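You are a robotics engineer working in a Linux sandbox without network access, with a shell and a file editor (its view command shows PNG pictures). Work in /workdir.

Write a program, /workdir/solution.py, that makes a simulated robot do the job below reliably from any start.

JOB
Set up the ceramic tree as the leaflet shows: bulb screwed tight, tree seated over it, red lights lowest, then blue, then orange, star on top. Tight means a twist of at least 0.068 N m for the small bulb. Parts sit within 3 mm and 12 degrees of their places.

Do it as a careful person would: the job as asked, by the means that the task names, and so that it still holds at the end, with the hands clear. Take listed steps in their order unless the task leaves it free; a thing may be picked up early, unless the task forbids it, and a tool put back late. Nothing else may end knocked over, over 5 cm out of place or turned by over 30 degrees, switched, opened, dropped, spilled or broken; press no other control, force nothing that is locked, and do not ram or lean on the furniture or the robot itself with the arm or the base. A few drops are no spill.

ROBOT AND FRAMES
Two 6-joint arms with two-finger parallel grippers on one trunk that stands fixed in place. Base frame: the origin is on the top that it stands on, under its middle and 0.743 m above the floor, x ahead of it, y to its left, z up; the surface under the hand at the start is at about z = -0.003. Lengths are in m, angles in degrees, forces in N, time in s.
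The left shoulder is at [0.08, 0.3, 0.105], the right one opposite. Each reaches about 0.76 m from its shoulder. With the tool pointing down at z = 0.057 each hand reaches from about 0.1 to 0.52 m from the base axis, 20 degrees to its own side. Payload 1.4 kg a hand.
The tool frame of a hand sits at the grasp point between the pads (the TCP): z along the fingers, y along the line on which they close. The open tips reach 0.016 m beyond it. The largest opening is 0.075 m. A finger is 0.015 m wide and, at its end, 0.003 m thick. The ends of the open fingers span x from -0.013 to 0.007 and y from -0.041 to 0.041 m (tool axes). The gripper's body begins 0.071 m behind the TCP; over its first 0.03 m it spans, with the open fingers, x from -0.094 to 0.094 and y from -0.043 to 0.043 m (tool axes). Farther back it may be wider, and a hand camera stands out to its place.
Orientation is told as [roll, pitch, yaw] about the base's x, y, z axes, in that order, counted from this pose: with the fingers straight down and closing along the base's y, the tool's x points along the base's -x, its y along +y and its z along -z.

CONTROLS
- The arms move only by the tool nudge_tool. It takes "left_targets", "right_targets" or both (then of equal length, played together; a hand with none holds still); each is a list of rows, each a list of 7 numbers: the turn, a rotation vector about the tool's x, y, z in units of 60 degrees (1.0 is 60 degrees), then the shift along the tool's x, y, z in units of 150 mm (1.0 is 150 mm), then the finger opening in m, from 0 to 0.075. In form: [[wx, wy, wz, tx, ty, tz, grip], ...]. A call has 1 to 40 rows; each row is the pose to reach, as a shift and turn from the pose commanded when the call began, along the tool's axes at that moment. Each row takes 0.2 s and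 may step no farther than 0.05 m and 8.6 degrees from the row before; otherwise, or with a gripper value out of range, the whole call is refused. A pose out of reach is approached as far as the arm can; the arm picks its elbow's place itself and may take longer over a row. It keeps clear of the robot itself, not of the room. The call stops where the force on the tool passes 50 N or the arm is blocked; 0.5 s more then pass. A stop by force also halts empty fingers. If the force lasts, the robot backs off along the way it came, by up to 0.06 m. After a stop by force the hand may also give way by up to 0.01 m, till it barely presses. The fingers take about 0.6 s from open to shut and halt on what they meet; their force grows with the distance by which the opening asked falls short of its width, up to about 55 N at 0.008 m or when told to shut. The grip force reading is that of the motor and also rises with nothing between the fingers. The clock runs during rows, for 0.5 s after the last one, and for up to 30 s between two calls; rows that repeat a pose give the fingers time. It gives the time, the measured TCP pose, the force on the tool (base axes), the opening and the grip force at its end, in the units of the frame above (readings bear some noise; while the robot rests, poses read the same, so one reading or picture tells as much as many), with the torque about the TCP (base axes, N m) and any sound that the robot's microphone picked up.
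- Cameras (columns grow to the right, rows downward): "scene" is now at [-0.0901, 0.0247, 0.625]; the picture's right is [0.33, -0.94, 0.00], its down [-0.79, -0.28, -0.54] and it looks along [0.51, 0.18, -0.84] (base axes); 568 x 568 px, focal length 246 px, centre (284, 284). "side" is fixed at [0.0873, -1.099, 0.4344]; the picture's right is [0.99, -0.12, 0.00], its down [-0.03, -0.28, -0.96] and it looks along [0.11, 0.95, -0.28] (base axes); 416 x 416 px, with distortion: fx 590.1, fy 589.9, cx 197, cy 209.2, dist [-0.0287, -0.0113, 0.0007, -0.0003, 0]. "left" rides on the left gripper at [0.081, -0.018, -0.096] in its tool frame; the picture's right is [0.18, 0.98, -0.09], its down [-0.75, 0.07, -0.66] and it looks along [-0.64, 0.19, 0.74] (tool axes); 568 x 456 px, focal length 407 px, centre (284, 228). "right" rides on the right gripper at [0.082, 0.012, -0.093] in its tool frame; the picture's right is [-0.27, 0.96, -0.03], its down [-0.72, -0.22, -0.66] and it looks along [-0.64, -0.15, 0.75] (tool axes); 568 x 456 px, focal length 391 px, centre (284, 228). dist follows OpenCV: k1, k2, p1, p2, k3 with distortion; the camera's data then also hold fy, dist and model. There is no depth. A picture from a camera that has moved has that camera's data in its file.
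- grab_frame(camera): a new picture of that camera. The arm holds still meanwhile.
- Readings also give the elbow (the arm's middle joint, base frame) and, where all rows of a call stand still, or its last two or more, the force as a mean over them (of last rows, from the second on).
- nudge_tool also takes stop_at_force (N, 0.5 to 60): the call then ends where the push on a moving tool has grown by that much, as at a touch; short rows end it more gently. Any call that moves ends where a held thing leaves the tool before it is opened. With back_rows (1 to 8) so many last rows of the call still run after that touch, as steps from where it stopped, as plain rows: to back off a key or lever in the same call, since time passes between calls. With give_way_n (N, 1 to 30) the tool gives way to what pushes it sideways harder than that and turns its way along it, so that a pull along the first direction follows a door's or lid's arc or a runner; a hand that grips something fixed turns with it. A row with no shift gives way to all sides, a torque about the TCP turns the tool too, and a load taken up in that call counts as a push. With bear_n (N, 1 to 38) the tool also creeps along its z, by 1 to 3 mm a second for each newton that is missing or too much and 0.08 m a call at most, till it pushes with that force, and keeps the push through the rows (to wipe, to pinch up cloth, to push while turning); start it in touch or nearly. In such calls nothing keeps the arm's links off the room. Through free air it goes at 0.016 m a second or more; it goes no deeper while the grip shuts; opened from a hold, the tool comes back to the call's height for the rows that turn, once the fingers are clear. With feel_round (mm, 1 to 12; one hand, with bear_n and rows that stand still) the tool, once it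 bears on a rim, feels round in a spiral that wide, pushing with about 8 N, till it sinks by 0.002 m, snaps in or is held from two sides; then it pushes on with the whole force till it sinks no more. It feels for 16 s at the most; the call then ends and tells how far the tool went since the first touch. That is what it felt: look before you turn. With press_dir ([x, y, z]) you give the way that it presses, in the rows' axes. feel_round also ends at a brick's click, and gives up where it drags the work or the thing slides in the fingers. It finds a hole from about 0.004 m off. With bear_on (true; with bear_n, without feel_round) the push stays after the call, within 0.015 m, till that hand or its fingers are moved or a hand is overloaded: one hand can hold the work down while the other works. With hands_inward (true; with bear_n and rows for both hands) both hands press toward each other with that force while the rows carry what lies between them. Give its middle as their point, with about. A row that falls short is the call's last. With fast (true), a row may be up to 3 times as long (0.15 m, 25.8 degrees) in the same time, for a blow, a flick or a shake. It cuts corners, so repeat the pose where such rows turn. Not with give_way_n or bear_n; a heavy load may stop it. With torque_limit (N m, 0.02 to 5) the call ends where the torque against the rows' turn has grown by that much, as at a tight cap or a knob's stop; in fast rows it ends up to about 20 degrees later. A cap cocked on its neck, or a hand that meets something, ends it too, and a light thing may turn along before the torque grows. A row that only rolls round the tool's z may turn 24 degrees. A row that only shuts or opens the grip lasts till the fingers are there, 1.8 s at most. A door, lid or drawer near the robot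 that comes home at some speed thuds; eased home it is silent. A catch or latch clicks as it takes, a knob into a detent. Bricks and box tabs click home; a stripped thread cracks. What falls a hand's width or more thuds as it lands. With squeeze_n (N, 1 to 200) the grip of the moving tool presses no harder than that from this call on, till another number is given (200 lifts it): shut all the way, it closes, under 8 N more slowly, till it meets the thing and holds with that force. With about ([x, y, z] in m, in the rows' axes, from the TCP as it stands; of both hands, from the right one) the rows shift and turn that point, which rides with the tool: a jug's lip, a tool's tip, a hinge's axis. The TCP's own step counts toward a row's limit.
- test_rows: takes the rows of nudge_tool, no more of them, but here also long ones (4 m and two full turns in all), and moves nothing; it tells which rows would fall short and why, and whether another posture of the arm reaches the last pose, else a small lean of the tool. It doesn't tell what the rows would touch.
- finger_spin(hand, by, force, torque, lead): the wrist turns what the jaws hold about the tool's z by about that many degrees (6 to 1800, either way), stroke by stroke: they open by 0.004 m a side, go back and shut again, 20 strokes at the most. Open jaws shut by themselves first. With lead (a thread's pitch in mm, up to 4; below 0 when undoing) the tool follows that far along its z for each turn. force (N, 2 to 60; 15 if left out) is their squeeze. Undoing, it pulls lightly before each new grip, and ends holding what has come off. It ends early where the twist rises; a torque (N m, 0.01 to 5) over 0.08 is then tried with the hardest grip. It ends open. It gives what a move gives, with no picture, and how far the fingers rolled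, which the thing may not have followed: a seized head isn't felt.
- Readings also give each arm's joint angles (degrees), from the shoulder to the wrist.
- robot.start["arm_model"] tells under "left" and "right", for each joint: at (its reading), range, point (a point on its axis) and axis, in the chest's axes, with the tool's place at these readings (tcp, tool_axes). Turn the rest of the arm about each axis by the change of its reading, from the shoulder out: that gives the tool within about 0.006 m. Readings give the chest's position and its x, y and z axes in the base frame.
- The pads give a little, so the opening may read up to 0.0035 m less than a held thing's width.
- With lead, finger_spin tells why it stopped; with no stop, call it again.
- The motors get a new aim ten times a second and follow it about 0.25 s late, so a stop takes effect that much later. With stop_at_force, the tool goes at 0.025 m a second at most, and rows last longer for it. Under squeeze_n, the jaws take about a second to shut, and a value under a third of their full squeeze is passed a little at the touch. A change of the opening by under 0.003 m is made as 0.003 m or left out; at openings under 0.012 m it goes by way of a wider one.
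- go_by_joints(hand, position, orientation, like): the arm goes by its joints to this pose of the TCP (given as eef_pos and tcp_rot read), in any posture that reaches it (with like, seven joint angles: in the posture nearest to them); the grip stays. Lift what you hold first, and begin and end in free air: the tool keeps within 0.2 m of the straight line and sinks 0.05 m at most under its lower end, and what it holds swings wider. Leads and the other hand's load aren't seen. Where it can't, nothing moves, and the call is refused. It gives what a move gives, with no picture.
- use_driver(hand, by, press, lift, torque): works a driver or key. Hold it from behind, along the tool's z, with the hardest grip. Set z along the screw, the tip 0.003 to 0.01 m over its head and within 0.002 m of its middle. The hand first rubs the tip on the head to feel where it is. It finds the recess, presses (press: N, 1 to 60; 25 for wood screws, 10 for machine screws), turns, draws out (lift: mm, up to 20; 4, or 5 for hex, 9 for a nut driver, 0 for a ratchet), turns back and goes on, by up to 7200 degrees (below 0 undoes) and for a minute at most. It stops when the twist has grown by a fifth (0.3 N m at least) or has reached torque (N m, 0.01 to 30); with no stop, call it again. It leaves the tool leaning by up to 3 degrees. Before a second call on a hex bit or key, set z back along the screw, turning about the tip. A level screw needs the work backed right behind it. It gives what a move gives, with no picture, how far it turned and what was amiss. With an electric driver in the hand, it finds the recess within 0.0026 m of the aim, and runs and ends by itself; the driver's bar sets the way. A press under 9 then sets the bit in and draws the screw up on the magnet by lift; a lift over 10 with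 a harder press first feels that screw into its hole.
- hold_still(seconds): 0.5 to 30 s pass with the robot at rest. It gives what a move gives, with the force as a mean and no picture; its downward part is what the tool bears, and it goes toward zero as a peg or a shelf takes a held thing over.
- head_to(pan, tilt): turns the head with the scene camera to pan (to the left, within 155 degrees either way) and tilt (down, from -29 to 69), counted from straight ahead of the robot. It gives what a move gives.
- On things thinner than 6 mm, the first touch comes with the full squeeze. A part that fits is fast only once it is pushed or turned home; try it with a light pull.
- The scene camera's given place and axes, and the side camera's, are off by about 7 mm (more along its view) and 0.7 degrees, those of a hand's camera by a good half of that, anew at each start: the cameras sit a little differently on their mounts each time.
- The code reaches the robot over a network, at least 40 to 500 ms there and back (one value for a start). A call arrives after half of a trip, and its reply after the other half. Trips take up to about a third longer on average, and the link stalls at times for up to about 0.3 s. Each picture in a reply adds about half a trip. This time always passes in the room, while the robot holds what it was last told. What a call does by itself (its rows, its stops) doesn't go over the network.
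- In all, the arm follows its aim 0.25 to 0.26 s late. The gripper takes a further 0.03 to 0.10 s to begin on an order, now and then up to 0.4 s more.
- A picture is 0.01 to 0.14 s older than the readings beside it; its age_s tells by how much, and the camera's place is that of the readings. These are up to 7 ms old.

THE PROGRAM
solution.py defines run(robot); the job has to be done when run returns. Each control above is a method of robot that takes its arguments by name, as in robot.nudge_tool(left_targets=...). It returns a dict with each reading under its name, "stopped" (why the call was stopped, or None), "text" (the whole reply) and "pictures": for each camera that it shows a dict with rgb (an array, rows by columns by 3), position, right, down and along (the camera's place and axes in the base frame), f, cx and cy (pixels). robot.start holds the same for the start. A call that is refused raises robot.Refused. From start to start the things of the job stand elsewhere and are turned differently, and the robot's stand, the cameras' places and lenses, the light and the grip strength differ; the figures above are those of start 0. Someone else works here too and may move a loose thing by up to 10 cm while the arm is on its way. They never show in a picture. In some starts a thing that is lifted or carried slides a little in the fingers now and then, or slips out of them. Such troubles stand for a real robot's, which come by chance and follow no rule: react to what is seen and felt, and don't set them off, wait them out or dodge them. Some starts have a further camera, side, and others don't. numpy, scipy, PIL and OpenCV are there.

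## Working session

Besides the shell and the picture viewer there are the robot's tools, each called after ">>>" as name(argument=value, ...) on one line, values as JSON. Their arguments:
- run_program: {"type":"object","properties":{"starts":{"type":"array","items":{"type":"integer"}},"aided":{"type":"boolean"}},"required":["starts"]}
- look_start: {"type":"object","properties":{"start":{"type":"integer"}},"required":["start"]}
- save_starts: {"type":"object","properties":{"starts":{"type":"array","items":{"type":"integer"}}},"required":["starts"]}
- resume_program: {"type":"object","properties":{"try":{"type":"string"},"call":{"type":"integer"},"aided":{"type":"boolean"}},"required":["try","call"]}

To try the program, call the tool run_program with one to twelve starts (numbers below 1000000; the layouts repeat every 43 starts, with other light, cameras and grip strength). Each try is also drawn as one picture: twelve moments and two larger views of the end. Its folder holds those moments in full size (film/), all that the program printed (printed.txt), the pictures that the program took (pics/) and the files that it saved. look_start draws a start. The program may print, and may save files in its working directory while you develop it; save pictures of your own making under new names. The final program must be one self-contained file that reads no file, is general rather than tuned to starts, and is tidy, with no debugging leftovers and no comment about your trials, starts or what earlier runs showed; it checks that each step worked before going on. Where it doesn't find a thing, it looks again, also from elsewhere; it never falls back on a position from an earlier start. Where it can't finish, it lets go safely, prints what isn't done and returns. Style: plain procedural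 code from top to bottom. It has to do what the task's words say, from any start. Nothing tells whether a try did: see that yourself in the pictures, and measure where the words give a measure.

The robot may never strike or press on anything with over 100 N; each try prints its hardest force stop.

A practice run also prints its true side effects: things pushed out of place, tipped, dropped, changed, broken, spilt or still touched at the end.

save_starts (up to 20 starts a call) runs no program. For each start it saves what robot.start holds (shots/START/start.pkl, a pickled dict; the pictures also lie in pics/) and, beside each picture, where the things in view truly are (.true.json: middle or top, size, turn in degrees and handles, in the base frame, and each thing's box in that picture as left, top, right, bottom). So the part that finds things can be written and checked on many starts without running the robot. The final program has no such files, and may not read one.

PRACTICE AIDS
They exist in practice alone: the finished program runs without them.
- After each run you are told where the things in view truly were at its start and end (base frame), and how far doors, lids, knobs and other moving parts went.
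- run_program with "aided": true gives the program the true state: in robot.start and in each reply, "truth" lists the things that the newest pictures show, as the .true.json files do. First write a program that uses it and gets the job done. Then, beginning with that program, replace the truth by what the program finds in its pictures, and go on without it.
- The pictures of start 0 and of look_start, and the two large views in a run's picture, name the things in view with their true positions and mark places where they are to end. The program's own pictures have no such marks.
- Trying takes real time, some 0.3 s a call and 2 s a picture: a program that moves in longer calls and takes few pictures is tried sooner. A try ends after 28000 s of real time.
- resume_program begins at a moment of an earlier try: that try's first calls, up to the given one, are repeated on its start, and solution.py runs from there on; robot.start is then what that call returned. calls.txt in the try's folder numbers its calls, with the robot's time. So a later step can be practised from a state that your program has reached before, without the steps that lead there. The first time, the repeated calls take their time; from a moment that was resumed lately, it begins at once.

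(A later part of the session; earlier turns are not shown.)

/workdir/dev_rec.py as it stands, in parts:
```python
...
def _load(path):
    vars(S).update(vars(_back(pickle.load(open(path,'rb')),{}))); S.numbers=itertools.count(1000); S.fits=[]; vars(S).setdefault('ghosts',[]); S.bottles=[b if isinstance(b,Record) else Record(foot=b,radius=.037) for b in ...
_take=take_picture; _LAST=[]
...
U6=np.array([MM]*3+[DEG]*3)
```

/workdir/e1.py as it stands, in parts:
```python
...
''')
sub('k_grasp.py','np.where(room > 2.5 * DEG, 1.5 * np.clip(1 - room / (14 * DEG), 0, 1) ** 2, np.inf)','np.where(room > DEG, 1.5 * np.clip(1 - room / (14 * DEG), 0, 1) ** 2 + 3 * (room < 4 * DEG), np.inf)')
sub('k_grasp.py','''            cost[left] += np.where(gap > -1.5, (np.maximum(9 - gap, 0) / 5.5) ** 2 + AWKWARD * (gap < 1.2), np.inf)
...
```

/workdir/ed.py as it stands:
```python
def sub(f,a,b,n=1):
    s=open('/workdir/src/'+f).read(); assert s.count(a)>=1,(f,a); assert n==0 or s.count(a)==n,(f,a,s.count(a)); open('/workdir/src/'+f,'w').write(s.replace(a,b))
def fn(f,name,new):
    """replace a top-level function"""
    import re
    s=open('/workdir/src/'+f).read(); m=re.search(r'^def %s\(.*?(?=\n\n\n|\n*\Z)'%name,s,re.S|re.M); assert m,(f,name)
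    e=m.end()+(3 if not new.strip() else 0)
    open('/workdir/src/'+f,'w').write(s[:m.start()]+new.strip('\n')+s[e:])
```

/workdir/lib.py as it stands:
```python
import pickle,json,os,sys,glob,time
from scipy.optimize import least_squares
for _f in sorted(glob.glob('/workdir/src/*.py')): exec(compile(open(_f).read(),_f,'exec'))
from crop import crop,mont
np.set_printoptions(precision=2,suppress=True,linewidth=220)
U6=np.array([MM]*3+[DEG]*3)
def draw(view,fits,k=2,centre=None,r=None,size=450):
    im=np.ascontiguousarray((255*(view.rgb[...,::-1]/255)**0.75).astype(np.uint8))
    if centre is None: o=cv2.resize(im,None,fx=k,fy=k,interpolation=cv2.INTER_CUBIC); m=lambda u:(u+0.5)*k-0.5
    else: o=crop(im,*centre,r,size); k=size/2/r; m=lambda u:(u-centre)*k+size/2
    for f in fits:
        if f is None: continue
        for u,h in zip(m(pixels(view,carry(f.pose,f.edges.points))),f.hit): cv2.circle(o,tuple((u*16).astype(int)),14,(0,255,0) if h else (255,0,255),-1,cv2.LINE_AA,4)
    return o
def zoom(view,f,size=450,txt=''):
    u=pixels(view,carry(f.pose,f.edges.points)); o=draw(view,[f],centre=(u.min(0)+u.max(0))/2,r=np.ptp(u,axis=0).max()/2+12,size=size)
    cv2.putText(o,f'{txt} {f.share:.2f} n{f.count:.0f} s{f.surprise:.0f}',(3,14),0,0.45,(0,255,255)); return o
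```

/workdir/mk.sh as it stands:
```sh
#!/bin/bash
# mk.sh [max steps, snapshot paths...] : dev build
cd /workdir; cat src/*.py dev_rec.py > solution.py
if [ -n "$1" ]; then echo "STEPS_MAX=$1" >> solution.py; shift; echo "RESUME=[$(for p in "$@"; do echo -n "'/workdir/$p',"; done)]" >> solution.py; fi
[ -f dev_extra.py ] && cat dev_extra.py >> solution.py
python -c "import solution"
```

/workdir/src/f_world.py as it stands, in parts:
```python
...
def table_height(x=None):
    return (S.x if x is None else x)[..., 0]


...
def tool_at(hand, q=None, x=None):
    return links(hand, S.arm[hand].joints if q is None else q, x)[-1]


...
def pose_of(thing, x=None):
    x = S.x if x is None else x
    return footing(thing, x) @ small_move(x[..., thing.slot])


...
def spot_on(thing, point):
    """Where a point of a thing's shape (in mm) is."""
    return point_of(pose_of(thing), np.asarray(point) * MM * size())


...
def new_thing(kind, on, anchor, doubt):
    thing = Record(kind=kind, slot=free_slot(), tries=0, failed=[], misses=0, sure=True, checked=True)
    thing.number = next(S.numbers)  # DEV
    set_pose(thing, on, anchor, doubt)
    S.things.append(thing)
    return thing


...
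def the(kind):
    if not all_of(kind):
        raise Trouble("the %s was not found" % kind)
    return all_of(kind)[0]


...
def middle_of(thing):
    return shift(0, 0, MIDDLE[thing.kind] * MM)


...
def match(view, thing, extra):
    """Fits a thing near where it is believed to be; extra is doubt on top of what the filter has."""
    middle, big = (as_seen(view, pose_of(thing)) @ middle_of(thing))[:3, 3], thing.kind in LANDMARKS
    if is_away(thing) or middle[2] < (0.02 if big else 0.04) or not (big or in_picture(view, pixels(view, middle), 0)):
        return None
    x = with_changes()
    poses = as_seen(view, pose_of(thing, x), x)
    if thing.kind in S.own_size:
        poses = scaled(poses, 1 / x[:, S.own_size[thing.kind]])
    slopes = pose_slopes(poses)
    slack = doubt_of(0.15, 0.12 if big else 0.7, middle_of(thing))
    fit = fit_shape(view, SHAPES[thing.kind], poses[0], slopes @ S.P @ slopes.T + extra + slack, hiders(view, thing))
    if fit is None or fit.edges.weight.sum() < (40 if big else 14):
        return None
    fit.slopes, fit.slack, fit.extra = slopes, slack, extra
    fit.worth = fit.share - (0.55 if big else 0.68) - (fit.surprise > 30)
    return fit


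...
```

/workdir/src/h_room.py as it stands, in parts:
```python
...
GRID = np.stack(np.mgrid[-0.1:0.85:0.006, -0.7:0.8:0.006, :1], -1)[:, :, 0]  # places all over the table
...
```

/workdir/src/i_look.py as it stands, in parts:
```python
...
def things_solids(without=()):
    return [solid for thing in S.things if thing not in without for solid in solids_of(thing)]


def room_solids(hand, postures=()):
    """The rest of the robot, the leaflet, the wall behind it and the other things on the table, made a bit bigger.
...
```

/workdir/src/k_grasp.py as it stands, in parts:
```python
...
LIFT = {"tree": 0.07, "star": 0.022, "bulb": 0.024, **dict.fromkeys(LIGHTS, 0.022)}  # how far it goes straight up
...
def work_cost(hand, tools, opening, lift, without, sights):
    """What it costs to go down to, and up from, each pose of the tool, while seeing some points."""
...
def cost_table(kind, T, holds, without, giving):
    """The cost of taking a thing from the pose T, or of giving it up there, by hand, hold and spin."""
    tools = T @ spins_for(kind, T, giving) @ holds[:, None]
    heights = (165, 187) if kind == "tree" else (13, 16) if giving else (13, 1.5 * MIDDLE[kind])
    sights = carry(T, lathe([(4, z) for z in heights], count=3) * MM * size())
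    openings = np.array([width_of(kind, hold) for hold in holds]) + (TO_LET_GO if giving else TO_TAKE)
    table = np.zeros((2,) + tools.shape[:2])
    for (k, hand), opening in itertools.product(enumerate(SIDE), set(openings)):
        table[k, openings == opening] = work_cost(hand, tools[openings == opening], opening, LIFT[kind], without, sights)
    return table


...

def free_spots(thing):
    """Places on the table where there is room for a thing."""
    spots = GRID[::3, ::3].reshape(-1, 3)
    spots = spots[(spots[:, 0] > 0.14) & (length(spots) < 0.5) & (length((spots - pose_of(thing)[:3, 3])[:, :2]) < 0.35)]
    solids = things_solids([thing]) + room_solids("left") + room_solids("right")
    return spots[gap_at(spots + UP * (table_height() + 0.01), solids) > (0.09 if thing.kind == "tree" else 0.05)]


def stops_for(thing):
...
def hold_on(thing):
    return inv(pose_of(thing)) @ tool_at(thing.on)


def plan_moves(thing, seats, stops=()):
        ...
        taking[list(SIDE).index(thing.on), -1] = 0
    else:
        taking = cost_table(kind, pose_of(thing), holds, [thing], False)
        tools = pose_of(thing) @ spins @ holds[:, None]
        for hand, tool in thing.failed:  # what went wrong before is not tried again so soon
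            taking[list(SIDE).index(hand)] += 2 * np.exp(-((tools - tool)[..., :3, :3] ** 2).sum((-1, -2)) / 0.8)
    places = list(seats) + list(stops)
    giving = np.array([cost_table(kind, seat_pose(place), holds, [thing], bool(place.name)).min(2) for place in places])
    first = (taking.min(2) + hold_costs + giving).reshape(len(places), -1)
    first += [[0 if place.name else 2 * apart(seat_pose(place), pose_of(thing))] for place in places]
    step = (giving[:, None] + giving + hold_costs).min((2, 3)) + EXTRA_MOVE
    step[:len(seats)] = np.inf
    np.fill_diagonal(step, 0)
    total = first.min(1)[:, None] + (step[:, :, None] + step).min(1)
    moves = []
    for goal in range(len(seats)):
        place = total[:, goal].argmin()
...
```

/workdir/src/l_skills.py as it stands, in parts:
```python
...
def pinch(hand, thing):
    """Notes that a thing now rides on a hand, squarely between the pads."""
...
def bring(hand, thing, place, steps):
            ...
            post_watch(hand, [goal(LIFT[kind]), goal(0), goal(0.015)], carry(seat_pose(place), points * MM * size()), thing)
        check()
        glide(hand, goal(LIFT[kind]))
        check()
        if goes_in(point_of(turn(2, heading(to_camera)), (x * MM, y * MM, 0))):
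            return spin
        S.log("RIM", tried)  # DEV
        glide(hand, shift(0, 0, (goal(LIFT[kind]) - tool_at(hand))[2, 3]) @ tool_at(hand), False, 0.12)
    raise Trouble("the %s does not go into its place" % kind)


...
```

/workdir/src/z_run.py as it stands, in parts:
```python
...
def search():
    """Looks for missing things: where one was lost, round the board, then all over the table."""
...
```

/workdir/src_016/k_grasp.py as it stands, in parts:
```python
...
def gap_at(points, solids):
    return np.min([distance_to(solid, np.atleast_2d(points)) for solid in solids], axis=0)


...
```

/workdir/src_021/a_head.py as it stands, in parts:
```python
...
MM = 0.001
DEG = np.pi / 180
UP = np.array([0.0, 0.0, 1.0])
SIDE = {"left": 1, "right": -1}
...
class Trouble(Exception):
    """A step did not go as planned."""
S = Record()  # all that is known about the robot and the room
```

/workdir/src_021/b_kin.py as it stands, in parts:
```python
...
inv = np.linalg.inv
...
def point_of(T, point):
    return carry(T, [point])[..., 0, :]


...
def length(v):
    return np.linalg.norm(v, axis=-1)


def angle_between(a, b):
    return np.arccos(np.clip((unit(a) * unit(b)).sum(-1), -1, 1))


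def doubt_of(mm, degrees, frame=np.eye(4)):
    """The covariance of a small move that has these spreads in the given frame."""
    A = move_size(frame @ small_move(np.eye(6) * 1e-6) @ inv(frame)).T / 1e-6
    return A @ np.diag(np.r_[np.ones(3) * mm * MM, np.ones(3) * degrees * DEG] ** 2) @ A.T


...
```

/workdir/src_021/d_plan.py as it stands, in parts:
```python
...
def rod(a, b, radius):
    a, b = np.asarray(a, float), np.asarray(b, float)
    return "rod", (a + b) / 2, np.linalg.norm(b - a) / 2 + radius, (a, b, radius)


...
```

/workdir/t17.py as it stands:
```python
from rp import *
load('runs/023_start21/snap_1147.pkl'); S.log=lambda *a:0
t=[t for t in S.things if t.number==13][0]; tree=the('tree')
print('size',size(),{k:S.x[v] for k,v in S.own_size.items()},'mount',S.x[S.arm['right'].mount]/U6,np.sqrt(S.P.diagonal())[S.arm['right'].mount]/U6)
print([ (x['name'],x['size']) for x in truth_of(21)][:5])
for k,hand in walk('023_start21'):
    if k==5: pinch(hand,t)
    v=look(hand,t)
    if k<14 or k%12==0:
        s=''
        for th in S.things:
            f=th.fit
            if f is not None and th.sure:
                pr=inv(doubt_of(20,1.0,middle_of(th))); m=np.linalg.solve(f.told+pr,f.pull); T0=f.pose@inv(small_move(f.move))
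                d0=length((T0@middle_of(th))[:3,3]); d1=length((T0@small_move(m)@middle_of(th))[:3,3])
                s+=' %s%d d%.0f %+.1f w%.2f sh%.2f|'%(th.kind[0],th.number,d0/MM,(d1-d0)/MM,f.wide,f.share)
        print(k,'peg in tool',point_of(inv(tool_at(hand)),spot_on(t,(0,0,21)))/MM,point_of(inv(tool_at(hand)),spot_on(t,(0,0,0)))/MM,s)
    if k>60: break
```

```bash
cd /workdir && export OMP_NUM_THREADS=1 OPENBLAS_NUM_THREADS=1 && python cmp.py 021 | cut -c1-150; python - <<'E'
import cv2
a=cv2.imread('/workdir/runs/023_start21/v007.jpg')[0:400,130:680]
cv2.imwrite('/workdir/view/a.png',cv2.resize(a,None,fx=2.2,fy=2.2,interpolation=cv2.INTER_CUBIC))
E
```

```text
021_start1 missing ['star', 'red', 'blue', 'orange', 'bulb'] tilt [ 0.01 -0.48] s [0.99] err [0, 0, 125, 129, 109, 100, 134, 105, 110, 88, 67, 99, 119
021_start13 missing ['star', 'red', 'blue', 'orange', 'bulb'] tilt [-0.79  1.62] s [1.01] err [1, 1, 110, 68, 140, 103, 29, 31, 64, 68, 123, 125, 67, 
021_start15 missing ['star', 'red', 'blue', 'orange', 'bulb'] tilt [ 0.01 -0.03] s [1.] err [1, 1, 106, 95, 68, 64, 87, 63, 107, 31, 67, 101, 131, 34,
021_start2 missing ['star', 'red', 'blue', 'orange', 'bulb'] tilt [-0.37  0.73] s [1.] err [0, 0, 34, 133, 70, 66, 99, 93, 126, 140, 89, 36, 70, 100, 
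021_start21 missing ['star', 'red', 'blue', 'orange', 'bulb'] tilt [-0.06  0.05] s [0.97] err [0, 41, 60, 66, 28, 74, 39, 84, 73, 111, 106, 125, 89, 1
021_start23 missing ['star', 'red', 'blue', 'orange', 'bulb'] tilt [-0.32  0.5 ] s [1.] err [0, 0, 111, 34, 65, 112, 96, 88, 30, 67, 65, 133, 94, 128,
021_start4 missing ['star', 'red', 'blue', 'orange', 'bulb'] tilt [-0.46 -1.38] s [1.01] err [1, 1, 86, 30, 36, 119, 63, 94, 123, 62, 105, 32, 122, 34
021_start5 missing ['star', 'red', 'blue', 'orange', 'bulb'] tilt [-0.09 -0.2 ] s [0.99] err [1, 1, 72, 127, 161, 174, 95, 89, 35, 73, 105, 35, 150, 7
021_start7 missing ['star', 'red', 'blue', 'orange', 'bulb'] tilt [-0.28 -0.09] s [1.02] err [1, 4, 67, 32, 111, 69, 93, 92, 128, 102, 129, 76, 98, 27
021_start8 missing ['star', 'red', 'blue', 'orange', 'bulb'] tilt [0.07 0.44] s [1.01] err [2, 2, 111, 65, 96, 71, 90, 117, 65, 101, 33, 106, 125, 134
```

View /workdir/view/a.png

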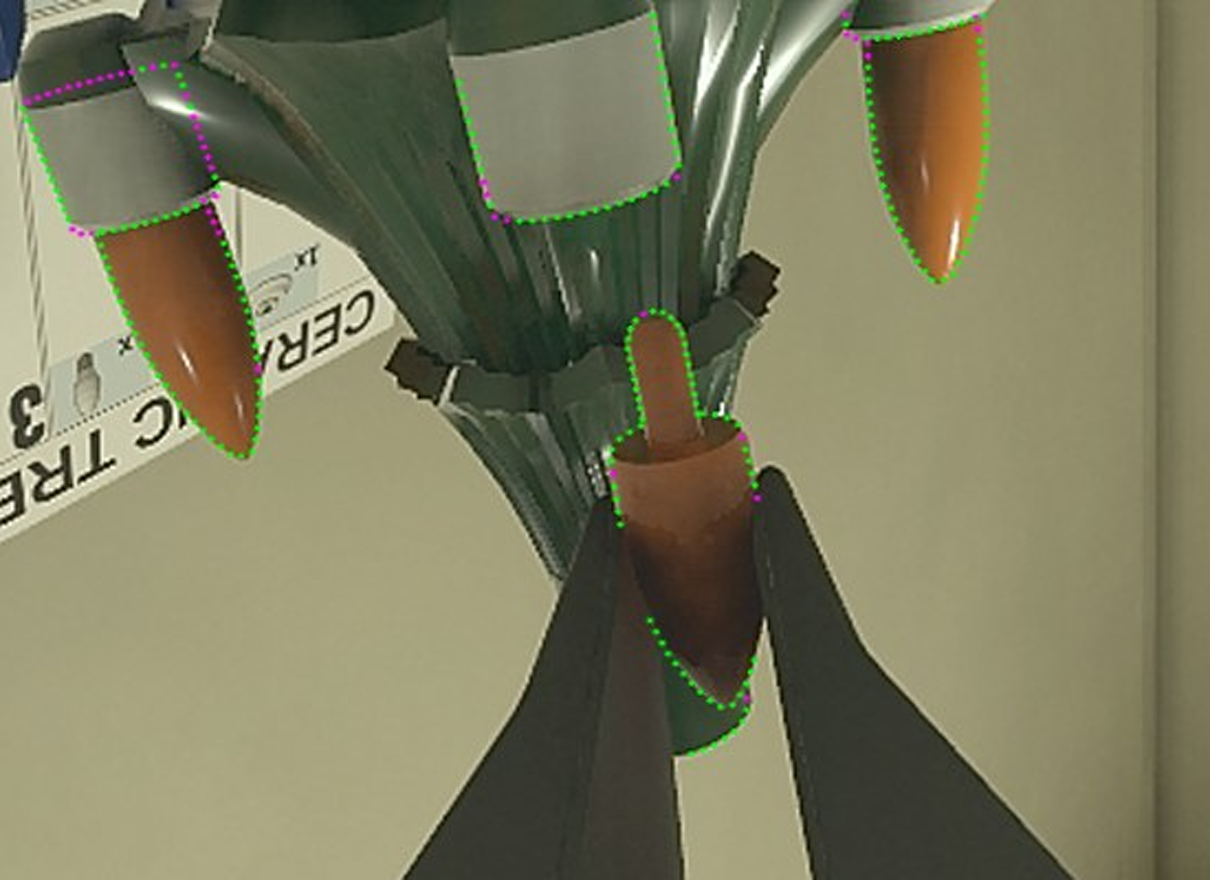

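```bash
cd /workdir && cat > st2.py <<'E'
import glob,re,collections,sys
C=collections.Counter()
for r in sys.argv[1:]:
  for f in sorted(glob.glob(f'runs/{r}_*/log.txt')):
    for blk in open(f).read().split('SNAP'):
        m=re.search(r"move (red|blue|orange|star) \d+ (\w+) (\(.*\)|None) cost (\S+) lean (-?\d+)",blk)
        if m and 'bring' in blk and m[3]!='None':
            l=int(round(int(m[5])/10)*10); bad='does not go' in blk or 'RIM' in blk
            C[l,'no watch' in blk,bad]+=1
            if bad: print(f.split('/')[1],m[0][:60],'nowatch'*('no watch' in blk))
for l in range(-130,131,10):
    r=[C[l,w,b] for w in (0,1) for b in (0,1)]
    if sum(r): print(l,'watch/none needed ok,bad',r[:2],' no watch ok,bad',r[2:])
E
python st2.py 020 021
```

```text
020_start12 move blue 6 right ('blue', 2) cost 1.69 lean -70 
020_start28 move orange 40 right ('orange', 3) cost 1.29 lean 70 
020_start28 move orange 40 right ('orange', 3) cost 1.03 lean 71 
020_start9 move blue 24 left ('blue', 2) cost 0.832 lean 10 
020_start9 move orange 36 right ('orange', 0) cost 3.87 lean 70 
021_start13 move red 5 left ('red', 0) cost 0.887 lean 10 
021_start21 move orange 13 right ('orange', 2) cost 1.58 lean -80 nowatch
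021_start21 move orange 13 right ('orange', 2) cost 0.459 lean -85 nowatch
021_start21 move orange 13 right ('orange', 2) cost 0.541 lean -85 nowatch
021_start21 move orange 13 right ('orange', 2) cost 1.22 lean -80 nowatch
021_start21 move orange 13 right ('orange', 2) cost 0.484 lean -81 nowatch
021_start21 move orange 13 right ('orange', 2) cost 0.41 lean -82 nowatch
021_start21 move orange 13 right ('orange', 2) cost 2.56 lean -80 nowatch
021_start21 move orange 13 right ('orange', 2) cost 0.325 lean -82 nowatch
021_start21 move orange 13 right ('orange', 2) cost 0.416 lean -83 nowatch
021_start21 move orange 13 right ('orange', 2) cost 4.33 lean -80 nowatch
021_start21 move orange 13 right ('orange', 2) cost 0.642 lean -81 nowatch
021_start21 move orange 13 right ('orange', 2) cost 0.599 lean -81 nowatch
021_start21 move orange 13 right ('orange', 2) cost 3.34 lean -60 nowatch
021_start8 move orange 46 right ('orange', 0) cost 1.62 lean -70 
-80 watch/none needed ok,bad [1, 0]  no watch ok,bad [0, 12]
-70 watch/none needed ok,bad [11, 2]  no watch ok,bad [2, 0]
-60 watch/none needed ok,bad [2, 0]  no watch ok,bad [2, 1]
-50 watch/none needed ok,bad [8, 0]  no watch ok,bad [0, 0]
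-40 watch/none needed ok,bad [43, 0]  no watch ok,bad [3, 0]
-30 watch/none needed ok,bad [19, 0]  no watch ok,bad [0, 0]
-10 watch/none needed ok,bad [11, 0]  no watch ok,bad [0, 0]
0 watch/none needed ok,bad [22, 0]  no watch ok,bad [0, 0]
10 watch/none needed ok,bad [35, 2]  no watch ok,bad [0, 0]
20 watch/none needed ok,bad [11, 0]  no watch ok,bad [0, 0]
30 watch/none needed ok,bad [1, 0]  no watch ok,bad [0, 0]
50 watch/none needed ok,bad [5, 0]  no watch ok,bad [0, 0]
60 watch/none needed ok,bad [5, 0]  no watch ok,bad [0, 0]
70 watch/none needed ok,bad [2, 3]  no watch ok,bad [0, 0]
80 watch/none needed ok,bad [1, 0]  no watch ok,bad [0, 0]
```

```bash
cd /workdir && export OMP_NUM_THREADS=1 OPENBLAS_NUM_THREADS=1 && python - <<'E'
s=open('t17.py').read()
s=s.replace("    if k==5: pinch(hand,t)\n","").replace("for k,hand in walk","""import rp
_n=note
def nt(o):
    _n(o)
    if t.on!='right' and o['right_gripper_width']<0.013: pinch('right',t); print('pinch',point_of(inv(tool_at('right')),spot_on(t,(0,0,21)))/MM,np.sqrt(S.P.diagonal()[t.slot])/U6)
rp.note=nt
for k,hand in walk""")
open('t17.py','w').write(s)
E
python t17.py | tail -17
```

```text
2 peg in tool [-3.44 -1.03 33.47] [16.91 -0.74 36.82]  b2 d269 -0.6 w-0.06 sh1.00| o13 d155 +0.3 w-0.01 sh0.99|
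3 peg in tool [ 0.67  1.37 19.69] [20.94  1.69 23.47]  o13 d141 +0.5 w-0.06 sh0.96|
4 peg in tool [ 2.99  0.51 12.64] [23.31  0.82 16.13]  o13 d134 -0.1 w0.06 sh0.95|
pinch [ 3.29  0.01 11.53] [0.54 1.23 0.65 2.17 1.13 5.15]
5 peg in tool [ 3.52  0.14 11.78] [23.89  0.37 14.97]  o13 d132 +0.9 w-0.00 sh0.96|
6 peg in tool [ 3.62  0.14 11.67] [24.    0.37 14.82]  o13 d133 -0.4 w0.05 sh0.93| o24 d171 -5.2 w-0.13 sh0.92|
7 peg in tool [5.35 0.43 8.68] [25.86  0.88 10.78]  t1 d162 +0.2 w0.11 sh0.72| o11 d174 -3.7 w-0.12 sh0.91| o13 d132 -1.9 w0.16 sh0.93| o24 d168 -3.7 w-0.08 sh0.89|
8 peg in tool [5.41 0.47 8.61] [25.92  0.97 10.71]  t1 d157 +0.3 w0.10 sh0.62| o11 d170 -3.4 w-0.09 sh0.91| o13 d129 -0.2 w0.17 sh0.88| o24 d164 -3.1 w-0.09 sh0.91|
9 peg in tool [5.37 0.48 8.6 ] [25.88  1.   10.71]  t1 d157 -0.6 w0.20 sh0.61| o11 d172 -3.1 w-0.10 sh0.93| o13 d129 -0.1 w0.03 sh0.77| o24 d166 -2.9 w-0.11 sh0.85|
10 peg in tool [5.3  0.47 8.66] [25.81  0.99 10.78]  t1 d155 +0.0 w0.13 sh0.63| b8 d116 -0.8 w-0.00 sh0.83| o11 d170 -3.3 w-0.11 sh0.95| o13 d129 +0.2 w0.02 sh0.70| o24 d165 -2.4 w-0.11 sh0.89|
11 peg in tool [5.24 0.47 8.7 ] [25.75  1.   10.83]  t1 d155 +0.2 w0.16 sh0.63| b8 d116 -1.0 w-0.02 sh0.86| o11 d170 -3.3 w-0.11 sh0.93| o13 d129 +0.2 w0.02 sh0.70| o24 d165 -2.7 w-0.11 sh0.91|
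12 peg in tool [5.23 0.47 8.67] [25.74  1.   10.77]  t1 d154 +0.6 w0.13 sh0.56| o11 d168 -2.8 w-0.10 sh0.93| o13 d129 +0.1 w0.12 sh0.85| o24 d162 -2.9 w-0.09 sh0.87|
13 peg in tool [5.27 0.49 8.6 ] [25.79  1.02 10.64]  t1 d155 -0.2 w0.07 sh0.61| o11 d168 -2.6 w-0.08 sh0.93| o13 d129 +0.0 w0.11 sh0.88| o24 d162 -2.1 w-0.04 sh0.85|
24 peg in tool [5.21 0.48 8.55] [25.75  0.99 10.29]  t1 d157 +0.6 w0.13 sh0.63| o11 d170 -2.2 w-0.06 sh1.00| o13 d129 +0.1 w0.11 sh0.86| o24 d164 -2.7 w-0.09 sh0.82|
36 peg in tool [5.23 0.49 8.48] [25.8   0.97  9.96]  t1 d158 +0.5 w-0.01 sh0.59| o11 d171 -2.8 w-0.05 sh1.00| o13 d129 -0.1 w0.09 sh0.83| o24 d164 -3.1 w-0.12 sh0.83|
48 peg in tool [5.08 0.56 8.68] [25.67  1.    9.72]  t1 d154 +0.2 w0.12 sh0.61| b8 d115 -1.0 w-0.02 sh0.83| o11 d168 -1.4 w-0.04 sh0.98| o13 d128 +0.7 w0.06 sh0.82| o24 d163 -0.8 w-0.01 sh0.88|
60 peg in tool [5.31 0.61 8.35] [25.91  0.94  9.12]  t1 d153 +0.0 w0.06 sh0.69| o11 d158 -1.9 w-0.10 sh0.96| o13 d128 +0.4 w0.07 sh0.82| o24 d171 -1.0 w-0.02 sh0.90|
```

```bash
cd /workdir && export OMP_NUM_THREADS=1 OPENBLAS_NUM_THREADS=1 && python - <<'E'
from ed import *
sub('f_world.py','''    slack = doubt_of(0.15, 0.12 if big else 0.7, middle_of(thing))
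''','''    slack = doubt_of(0.15, 0.12 if big else 1, middle_of(thing))
    depth = (0.002 if big else 0.02) * middle @ poses[0, :3, :3]  # how large a glossy thing looks changes with the light
    slack[:3, :3] += np.outer(depth, depth)
''')
sub('f_world.py','tries=0, failed=[], misses=0','tries=0, failed=[], missed=[], misses=0')
sub('k_grasp.py','''        table[k, openings == opening] = work_cost(hand, tools[openings == opening], opening, LIFT[kind], without, sights)
    return table''','''        table[k, openings == opening] = work_cost(hand, tools[openings == opening], opening, LIFT[kind], without, sights)
    flat = np.maximum(angle_between(tools[..., :3, 2], -UP) / DEG - 55, 0)  # from the side a hole is harder to hit
    return table + 0.1 * flat''')
sub('k_grasp.py','''    first = (taking.min(2)''','''    for hand, hold in thing.missed:
        giving[:len(seats), list(SIDE).index(hand)] += 5 * np.exp(-((holds - hold)[:, 2, :3] ** 2).sum(-1) / 0.15)
    first = (taking.min(2)''')
sub('l_skills.py','''    raise Trouble("the %s does not go into its place" % kind)''','''    thing.missed += [(hand, hold_on(thing))] * (kind != "tree")
    raise Trouble("the %s does not go into its place" % kind)''')
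sub('k_grasp.py','''    solids = things_solids([thing]) + room_solids("left") + room_solids("right")
    return spots''','''    spots = spots[gap_at(spots, [rod(*(pose_of(the(kind))[:3, 3] for kind in ("board", "base")), 0.25)]
                         + [rod(T[:3, 3], T[:3, 3], 0.06) for T in [thing.taken_from]])) < 0]  # surely on the table
    solids = things_solids([thing]) + room_solids("left") + room_solids("right")
    return spots''')
E
grep -n "taken_from" src/*.py; python t17.py | tail -15 | cut -c1-200
```

```text
src/k_grasp.py:94:                         + [rod(T[:3, 3], T[:3, 3], 0.06) for T in [thing.taken_from]])) < 0]  # surely on the table
src/l_skills.py:73:    thing.taken_from = pose_of(thing)
src/l_skills.py:249:    cost += 8 * length(spots - thing.taken_from[:3, 3])[:, None]Traceback (most recent call last):
  File "/workdir/t17.py", line 1, in <module>
    from rp import *
  File "/workdir/rp.py", line 2, in <module>
    from cmp import *
  File "/workdir/cmp.py", line 2, in <module>
    from lib import *
  File "/workdir/lib.py", line 3, in <module>
    for _f in sorted(glob.glob('/workdir/src/*.py')): exec(compile(open(_f).read(),_f,'exec'))
                                                           ~~~~~~~^^^^^^^^^^^^^^^^^^^^^^^^^^^
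  File "/workdir/src/k_grasp.py", line 94
    + [rod(T[:3, 3], T[:3, 3], 0.06) for T in [thing.taken_from]])) < 0]  # surely on the table
                                                                  ^
SyntaxError: closing parenthesis ')' does not match opening parenthesis '[' on line 93
```

```bash
cd /workdir && export OMP_NUM_THREADS=1 OPENBLAS_NUM_THREADS=1 && python - <<'E'
from ed import *
fn('k_grasp.py','free_spots','''def free_spots(thing):
    """Places where there is room for a thing, so near to the work or to its own place that they are on the table."""
    home = (thing.taken_from if thing.on in SIDE else pose_of(thing))[:3, 3] * (1, 1, 0)
    table = [rod(pose_of(the("board"))[:3, 3], pose_of(the("base"))[:3, 3], 0.25), rod(home, home, 0.06)]
    spots = GRID[::3, ::3].reshape(-1, 3)
    spots = spots[(spots[:, 0] > 0.14) & (length(spots) < 0.55) & (gap_at(spots, table) < 0)]
    solids = things_solids([thing]) + room_solids("left") + room_solids("right")
    return spots[gap_at(spots + UP * (table_height() + 0.01), solids) > (0.09 if thing.kind == "tree" else 0.05)]''')
s=open('dev_rec.py').read()
if 'missed' not in s:
    s=s.replace("vars(S).setdefault('ghosts',[]);","vars(S).setdefault('ghosts',[]); [vars(t).setdefault('missed',[]) for t in S.things];"); open('dev_rec.py','w').write(s)
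E
sed -n 60,150p src/k_grasp.py; grep -n "missed\|depth" src/*.py; python t17.py | tail -15 | cut -c1-200
```

```text
    return cost.reshape(shape)


def cost_table(kind, T, holds, without, giving):
    """The cost of taking a thing from the pose T, or of giving it up there, by hand, hold and spin."""
    tools = T @ spins_for(kind, T, giving) @ holds[:, None]
    heights = (165, 187) if kind == "tree" else (13, 16) if giving else (13, 1.5 * MIDDLE[kind])
    sights = carry(T, lathe([(4, z) for z in heights], count=3) * MM * size())
    openings = np.array([width_of(kind, hold) for hold in holds]) + (TO_LET_GO if giving else TO_TAKE)
    table = np.zeros((2,) + tools.shape[:2])
    for (k, hand), opening in itertools.product(enumerate(SIDE), set(openings)):
        table[k, openings == opening] = work_cost(hand, tools[openings == opening], opening, LIFT[kind], without, sights)
    flat = np.maximum(angle_between(tools[..., :3, 2], -UP) / DEG - 55, 0)  # from the side a hole is harder to hit
    return table + 0.1 * flat


def seat_pose(seat):
    return footing(seat, S.x)


def seats_for(kind):
    """The places where things of this kind belong."""
    if kind in ("bulb", "tree"):
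        on, places = the("base"), [(0, 0, 29.5 if kind == "tree" else 36)]
    else:
        on, places = the("tree"), [(x, y, z - STEM[-1][1]) for x, y, z in CUPS.get(kind, [(0, 0, 187)])]
    return [Record(name=(kind, k), on=on, anchor=shift(*np.array(place) * MM)) for k, place in enumerate(places)]


def free_spots(thing):
    """Places where there is room for a thing, so near to the work or to its own place that they are on the table."""
    home = (thing.taken_from if thing.on in SIDE else pose_of(thing))[:3, 3] * (1, 1, 0)
    table = [rod(pose_of(the("board"))[:3, 3], pose_of(the("base"))[:3, 3], 0.25), rod(home, home, 0.06)]
    spots = GRID[::3, ::3].reshape(-1, 3)
    spots = spots[(spots[:, 0] > 0.14) & (length(spots) < 0.55) & (gap_at(spots, table) < 0)]
    solids = things_solids([thing]) + room_solids("left") + room_solids("right")
    return spots[gap_at(spots + UP * (table_height() + 0.01), solids) > (0.09 if thing.kind == "tree" else 0.05)]


def stops_for(thing):
    """Places where a thing can be put down in order to take it anew: holes of the board, free spots on the table."""
    kind, board, stops = thing.kind, the("board"), []
    for x, y, z in {"tree": [], "bulb": [BULB_HOLE], "star": HOLES + [STAR_HOLE]}.get(kind, HOLES):
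        if gap_at(spot_on(board, (x, y, z + 10)), things_solids([thing, board])) > 0.016:
            stops.append(Record(name=None, on=board, anchor=shift(x * MM, y * MM, (z - STEM[-1][1]) * MM)))
    lying = shift(0, 0, GIRTH[kind] * MM * size()) @ turn(0, np.pi / 2) @ shift(0, 0, -MIDDLE[kind] * MM)
    for x, y, _ in S.random.permutation(free_spots(thing))[:24]:
        T = shift(x, y, 0) @ turn(2, S.random.uniform(0, 2 * np.pi))
        stops.append(Record(name=None, on=None, anchor=T if kind == "tree" else T @ lying))
    return stops


def hold_on(thing):
    return inv(pose_of(thing)) @ tool_at(thing.on)


def plan_moves(thing, seats, stops=()):
    """For each seat, the first move on the cheapest way there, by up to two stops."""
    kind = thing.kind
    holds, hold_costs = holds_for(kind)
    spins = spins_for(kind, pose_of(thing), False)
    if thing.on in SIDE:
        holds, hold_costs = np.r_[holds, [hold_on(thing)]], np.r_[hold_costs, 0]
        taking = np.full((2, len(holds), 1), np.inf)
        taking[list(SIDE).index(thing.on), -1] = 0
    else:
        taking = cost_table(kind, pose_of(thing), holds, [thing], False)
        tools = pose_of(thing) @ spins @ holds[:, None]
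        for hand, tool in thing.failed:  # what went wrong before is not tried again so soon
            taking[list(SIDE).index(hand)] += 2 * np.exp(-((tools - tool)[..., :3, :3] ** 2).sum((-1, -2)) / 0.8)
    places = list(seats) + list(stops)
    giving = np.array([cost_table(kind, seat_pose(place), holds, [thing], bool(place.name)).min(2) for place in places])
    for hand, hold in thing.missed:
        giving[:len(seats), list(SIDE).index(hand)] += 5 * np.exp(-((holds - hold)[:, 2, :3] ** 2).sum(-1) / 0.15)
    first = (taking.min(2) + hold_costs + giving).reshape(len(places), -1)
    first += [[0 if place.name else 2 * apart(seat_pose(place), pose_of(thing))] for place in places]
    step = (giving[:, None] + giving + hold_costs).min((2, 3)) + EXTRA_MOVE
    step[:len(seats)] = np.inf
    np.fill_diagonal(step, 0)
    total = first.min(1)[:, None] + (step[:, :, None] + step).min(1)
    moves = []
    for goal in range(len(seats)):
        place = total[:, goal].argmin()
        hand, hold = divmod(first[place].argmin(), len(holds))
        moves.append(Record(thing=thing, cost=total[place, goal], hand=list(SIDE)[hand], to=places[place],
                            hold=spins[taking[hand, hold].argmin()] @ holds[hold], seat=seats[goal]))
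    return moves


def share_out(things, seats):
    """Straight moves that give each thing a seat of its own as cheaply as can be, the cheapest first."""
src/c_shapes.py:32:BOARD = np.array([87.9, 94.9, 15.2])  # half its width and depth, and its height
src/f_world.py:152:    thing = Record(kind=kind, slot=free_slot(), tries=0, failed=[], missed=[], misses=0, sure=True, checked=True)
src/f_world.py:334:    depth = (0.002 if big else 0.02) * middle @ poses[0, :3, :3]  # how large a glossy thing looks changes with the light
src/f_world.py:335:    slack[:3, :3] += np.outer(depth, depth)
src/k_grasp.py:132:    for hand, hold in thing.missed:
src/l_skills.py:209:    thing.missed += [(hand, hold_on(thing))] * (kind != "tree")
4 peg in tool [ 2.98  0.51 12.66] [23.3   0.79 16.17]  o13 d134 -0.2 w0.06 sh0.95|
pinch [ 3.28  0.01 11.55] [0.54 1.27 0.68 2.19 1.13 5.1 ]
5 peg in tool [ 3.51  0.13 11.84] [23.88  0.32 15.09]  o13 d132 +1.1 w-0.02 sh0.93|
6 peg in tool [ 3.57  0.15 11.74] [23.95  0.37 14.84]  o13 d133 -0.9 w0.10 sh0.91| o24 d171 -3.8 w-0.14 sh0.98|
7 peg in tool [ 3.65  0.16 11.55] [24.04  0.43 14.63]  t1 d162 +0.3 w0.12 sh0.65| o11 d174 -4.0 w-0.08 sh0.96| o13 d132 -2.8 w0.15 sh0.90| o24 d168 -0.8 w-0.10 sh0.88|
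8 peg in tool [ 3.7   0.17 11.45] [24.09  0.49 14.54]  t1 d157 +0.4 w0.09 sh0.62| o11 d170 -4.0 w-0.05 sh0.91| o13 d132 -1.8 w0.13 sh0.80| o24 d164 -3.6 w-0.08 sh0.86|
9 peg in tool [ 3.73  0.16 11.39] [24.11  0.49 14.52]  t1 d157 -0.6 w0.15 sh0.66| o11 d172 -3.8 w-0.07 sh0.91| o13 d132 -1.4 w0.08 sh0.70| o24 d166 -3.5 w-0.07 sh0.85|
10 peg in tool [ 3.72  0.16 11.35] [24.09  0.48 14.51]  t1 d155 -0.1 w0.18 sh0.63| b8 d116 -1.0 w-0.01 sh0.83| o11 d170 -3.9 w-0.06 sh0.93| o13 d132 -0.8 w0.06 sh0.76| o24 d165 -2.9 w-0.06 sh0.88|
11 peg in tool [ 3.7   0.15 11.32] [24.07  0.48 14.52]  t1 d155 +0.2 w0.20 sh0.63| b8 d116 -1.4 w-0.02 sh0.89| o11 d170 -3.8 w-0.07 sh0.93| o13 d132 -0.4 w0.07 sh0.76| o24 d164 -2.7 w-0.06 sh0.89|
12 peg in tool [ 3.72  0.17 11.25] [24.1   0.51 14.42]  t1 d154 +0.5 w0.16 sh0.65| o11 d168 -3.3 w-0.08 sh0.98| o13 d132 -1.0 w0.09 sh0.79| o24 d162 -3.5 w-0.07 sh0.88|
13 peg in tool [ 3.72  0.17 11.23] [24.1   0.54 14.38]  t1 d155 +0.0 w0.12 sh0.62| o11 d168 -3.0 w-0.07 sh0.96| o13 d132 -0.4 w0.11 sh0.71| o24 d162 -3.0 w-0.04 sh0.88|
24 peg in tool [ 3.87  0.21 10.95] [24.28  0.64 13.85]  t1 d157 +0.6 w0.10 sh0.62| o11 d170 -3.0 w-0.04 sh1.00| o13 d132 -0.3 w0.14 sh0.81| o24 d164 -3.3 w-0.06 sh0.78|
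36 peg in tool [4.55 0.28 9.61] [25.1   0.69 11.23]  t1 d157 +0.6 w-0.04 sh0.63| o11 d170 -2.2 w-0.04 sh1.00| o13 d130 -0.7 w0.14 sh0.86| o24 d164 -3.6 w-0.07 sh0.81|
48 peg in tool [5.11 0.58 8.65] [25.7   0.91  9.65]  t1 d155 +0.2 w0.10 sh0.59| b8 d116 -1.1 w-0.03 sh0.84| o11 d169 -2.6 w-0.05 sh0.94| o13 d129 -0.2 w0.06 sh0.79| o24 d163 -1.4 w-0.03 sh0.86|
60 peg in tool [5.2  0.6  8.57] [25.8   0.93  9.49]  t1 d152 +0.2 w0.05 sh0.67| o11 d158 -3.0 w-0.06 sh0.94| o13 d129 +0.3 w0.06 sh0.85| o24 d171 -2.2 w-0.02 sh0.83|
```

```bash
cd /workdir && ./mk.sh 2 runs/021_start7/snap_0431.pkl runs/021_start21/snap_1147.pkl
```

```text
(no output)
```

>>> resume_program(try="021_start21", call=1147)

```text
start 21: the program ran to its end; ended at 2218 s after 148 calls; force stops 0; side effects: the hand isn't clear of tree star; picture: runs/024_start21/film.png
truly, at the start (base frame, m): tree base middle [0.265, 0.322, 0.011], turned -166.0 degrees; ceramic tree middle [0.146, 0.487, 0.081], turned 71.0 degrees; peg light middle [0.267, 0.126, 0.014], turned 4.0 degrees; peg light middle [0.236, 0.077, 0.014], turned 131.0 degrees; peg light middle [0.316, 0.095, 0.014], turned -123.0 degrees; peg light middle [0.294, 0.006, 0.014], turned -120.0 degrees; peg light middle [0.285, 0.046, 0.014], turned -76.0 degrees; peg light middle [0.227, 0.117, 0.014], turned 108.0 degrees; peg light middle [0.334, 0.015, 0.014], turned 35.0 degrees; peg light middle [0.41, 0.065, 0.009], turned 115.0 degrees; peg light middle [0.329, -0.023, 0.009], turned 140.0 degrees; peg light middle [0.194, 0.143, 0.009], turned -141.0 degrees; peg light middle [0.278, 0.163, 0.009], turned -2.0 degrees; peg light middle [0.33, 0.203, -0.004], turned -166.0 degrees; star middle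 [0.374, 0.066, 0.025], turned 90.0 degrees; small bulb middle [0.391, 0.155, 0.0], turned -32.0 degrees
truly, at the end (base frame, m): tree base middle [0.265, 0.323, 0.011], turned -165.0 degrees; ceramic tree middle [0.266, 0.322, 0.11], turned 14.0 degrees; peg light middle [0.302, 0.381, 0.046], turned 64.0 degrees; peg light middle [0.206, 0.358, 0.046], turned -161.0 degrees; peg light middle [0.325, 0.286, 0.046], turned -15.0 degrees; peg light middle [0.32, 0.335, 0.09], turned 18.0 degrees; peg light middle [0.252, 0.376, 0.09], turned -81.0 degrees; peg light middle [0.279, 0.268, 0.09], turned 30.0 degrees; peg light middle [0.212, 0.309, 0.09], turned -18.0 degrees; peg light middle [0.231, 0.343, 0.134], turned -169.0 degrees; peg light middle [0.301, 0.301, 0.134], turned -80.0 degrees; peg light middle [0.287, 0.357, 0.134], turned 140.0 degrees; peg light middle [0.245, 0.287, 0.134], turned 107.0 degrees; star middle [0.266, 0.322, 0.221], turned -166.0 degrees; peg board middle [0.301, 0.069, -0.002], turned -77.0 degrees; tree leaflet middle [0.522, 0.454, 0.123], turned -77.0 degrees
.py", line 2708, in run
    try: _run(REC)
         ~~~~^^^^^
  File "solution.py", line 2615, in run
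    S.snap("next")  # DEV
    ~~~~~~^^^^^^^^
  File "solution.py", line 2705, in snap
    if left[0]<0: raise SystemError('enough')
                  ^^^^^^^^^^^^^^^^^^^^^^^^^^^
SystemError: enough
```

```bash
cd /workdir && grep -v "bring .* \(15\|8\) " runs/024_start21/log.txt | cut -c1-140 | head -24; ./mk.sh && rm -rf src_025 && cp -r src src_025; tail -3 solution.py
```

```text
1147 0s p0 SNAP next
1147 0s p0 move orange 13 right ('orange', 2) cost 2.81 lean -70
1157 2017s p4 take orange 13 miss [-0.1,0.1,-0.9,-0.3,0.3,0.5]
1158 2020s p4   width 11.5 12.2 force 22.1
1163 2031s p5 no watch no place to look from
1178 2048s p10 RIM 0
1193 2068s p15 RIM 1
1207 2087s p20   bring orange 1.5 [-0.7,-1.4,-7.4] slip [0.5,1.4,-0.4,3.0,-0.9,-0.8] [-1.6,0.5,2.9] 
1211 2092s p21   bring orange 1.5 [-0.6,-1.5,-7.3] slip [0.6,1.4,-0.4,3.1,-0.9,-0.7] [-1.7,-0.7,1.1] 
1211 2092s p21 RIM 2
1226 2113s p26 RIM 3
1240 2131s p31   bring orange 1.5 [-0.6,-1.0,-2.4] slip [0.7,2.1,-0.4,4.4,-1.0,-0.4] [1.3,3.4,0.2] 
1244 2136s p32   bring orange 1.5 [-0.1,-0.9,-1.5] slip [0.7,2.1,-0.4,4.3,-1.0,-0.3] [0.4,1.7,0.1] 
1249 2145s p34 put orange [-0.1,0.1,-0.1,-0.9,0.5,-0.1]
1249 2145s p34 SNAP next
1249 2145s p34 move star 3 left ('star', 0) cost 0.16 lean -40
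1265 2174s p38 take star 3 miss [-0.0,0.0,-0.9,0.2,0.7,-0.1]
1266 2178s p38   width 11.5 11.4 force 22.4
1288 2208s p50   bring star 1.5 [-0.3,0.3,1.2] slip [-1.2,-2.5,1.0,-1.6,1.0,-1.8] [0.4,0.8,0.9] 
1295 2216s p54 put star [0.0,0.2,0.1,-0.4,-0.5,0.6]
1295 2216s p54 SNAP next
1295 2216s p54 Traceback (most recent call last):
  File "solution.py", line 2708, in run
    try: _run(REC)
    except Exception: _log(traceback.format_exc()); print(traceback.format_exc()[-300:])
    _flush(); _report(); _log('size %.3f table %.1f real %.0f cpu %.0f'%(size(),table_height()/MM,time.time()-t0,time.process_time()))
U6=np.array([MM]*3+[DEG]*3)
```

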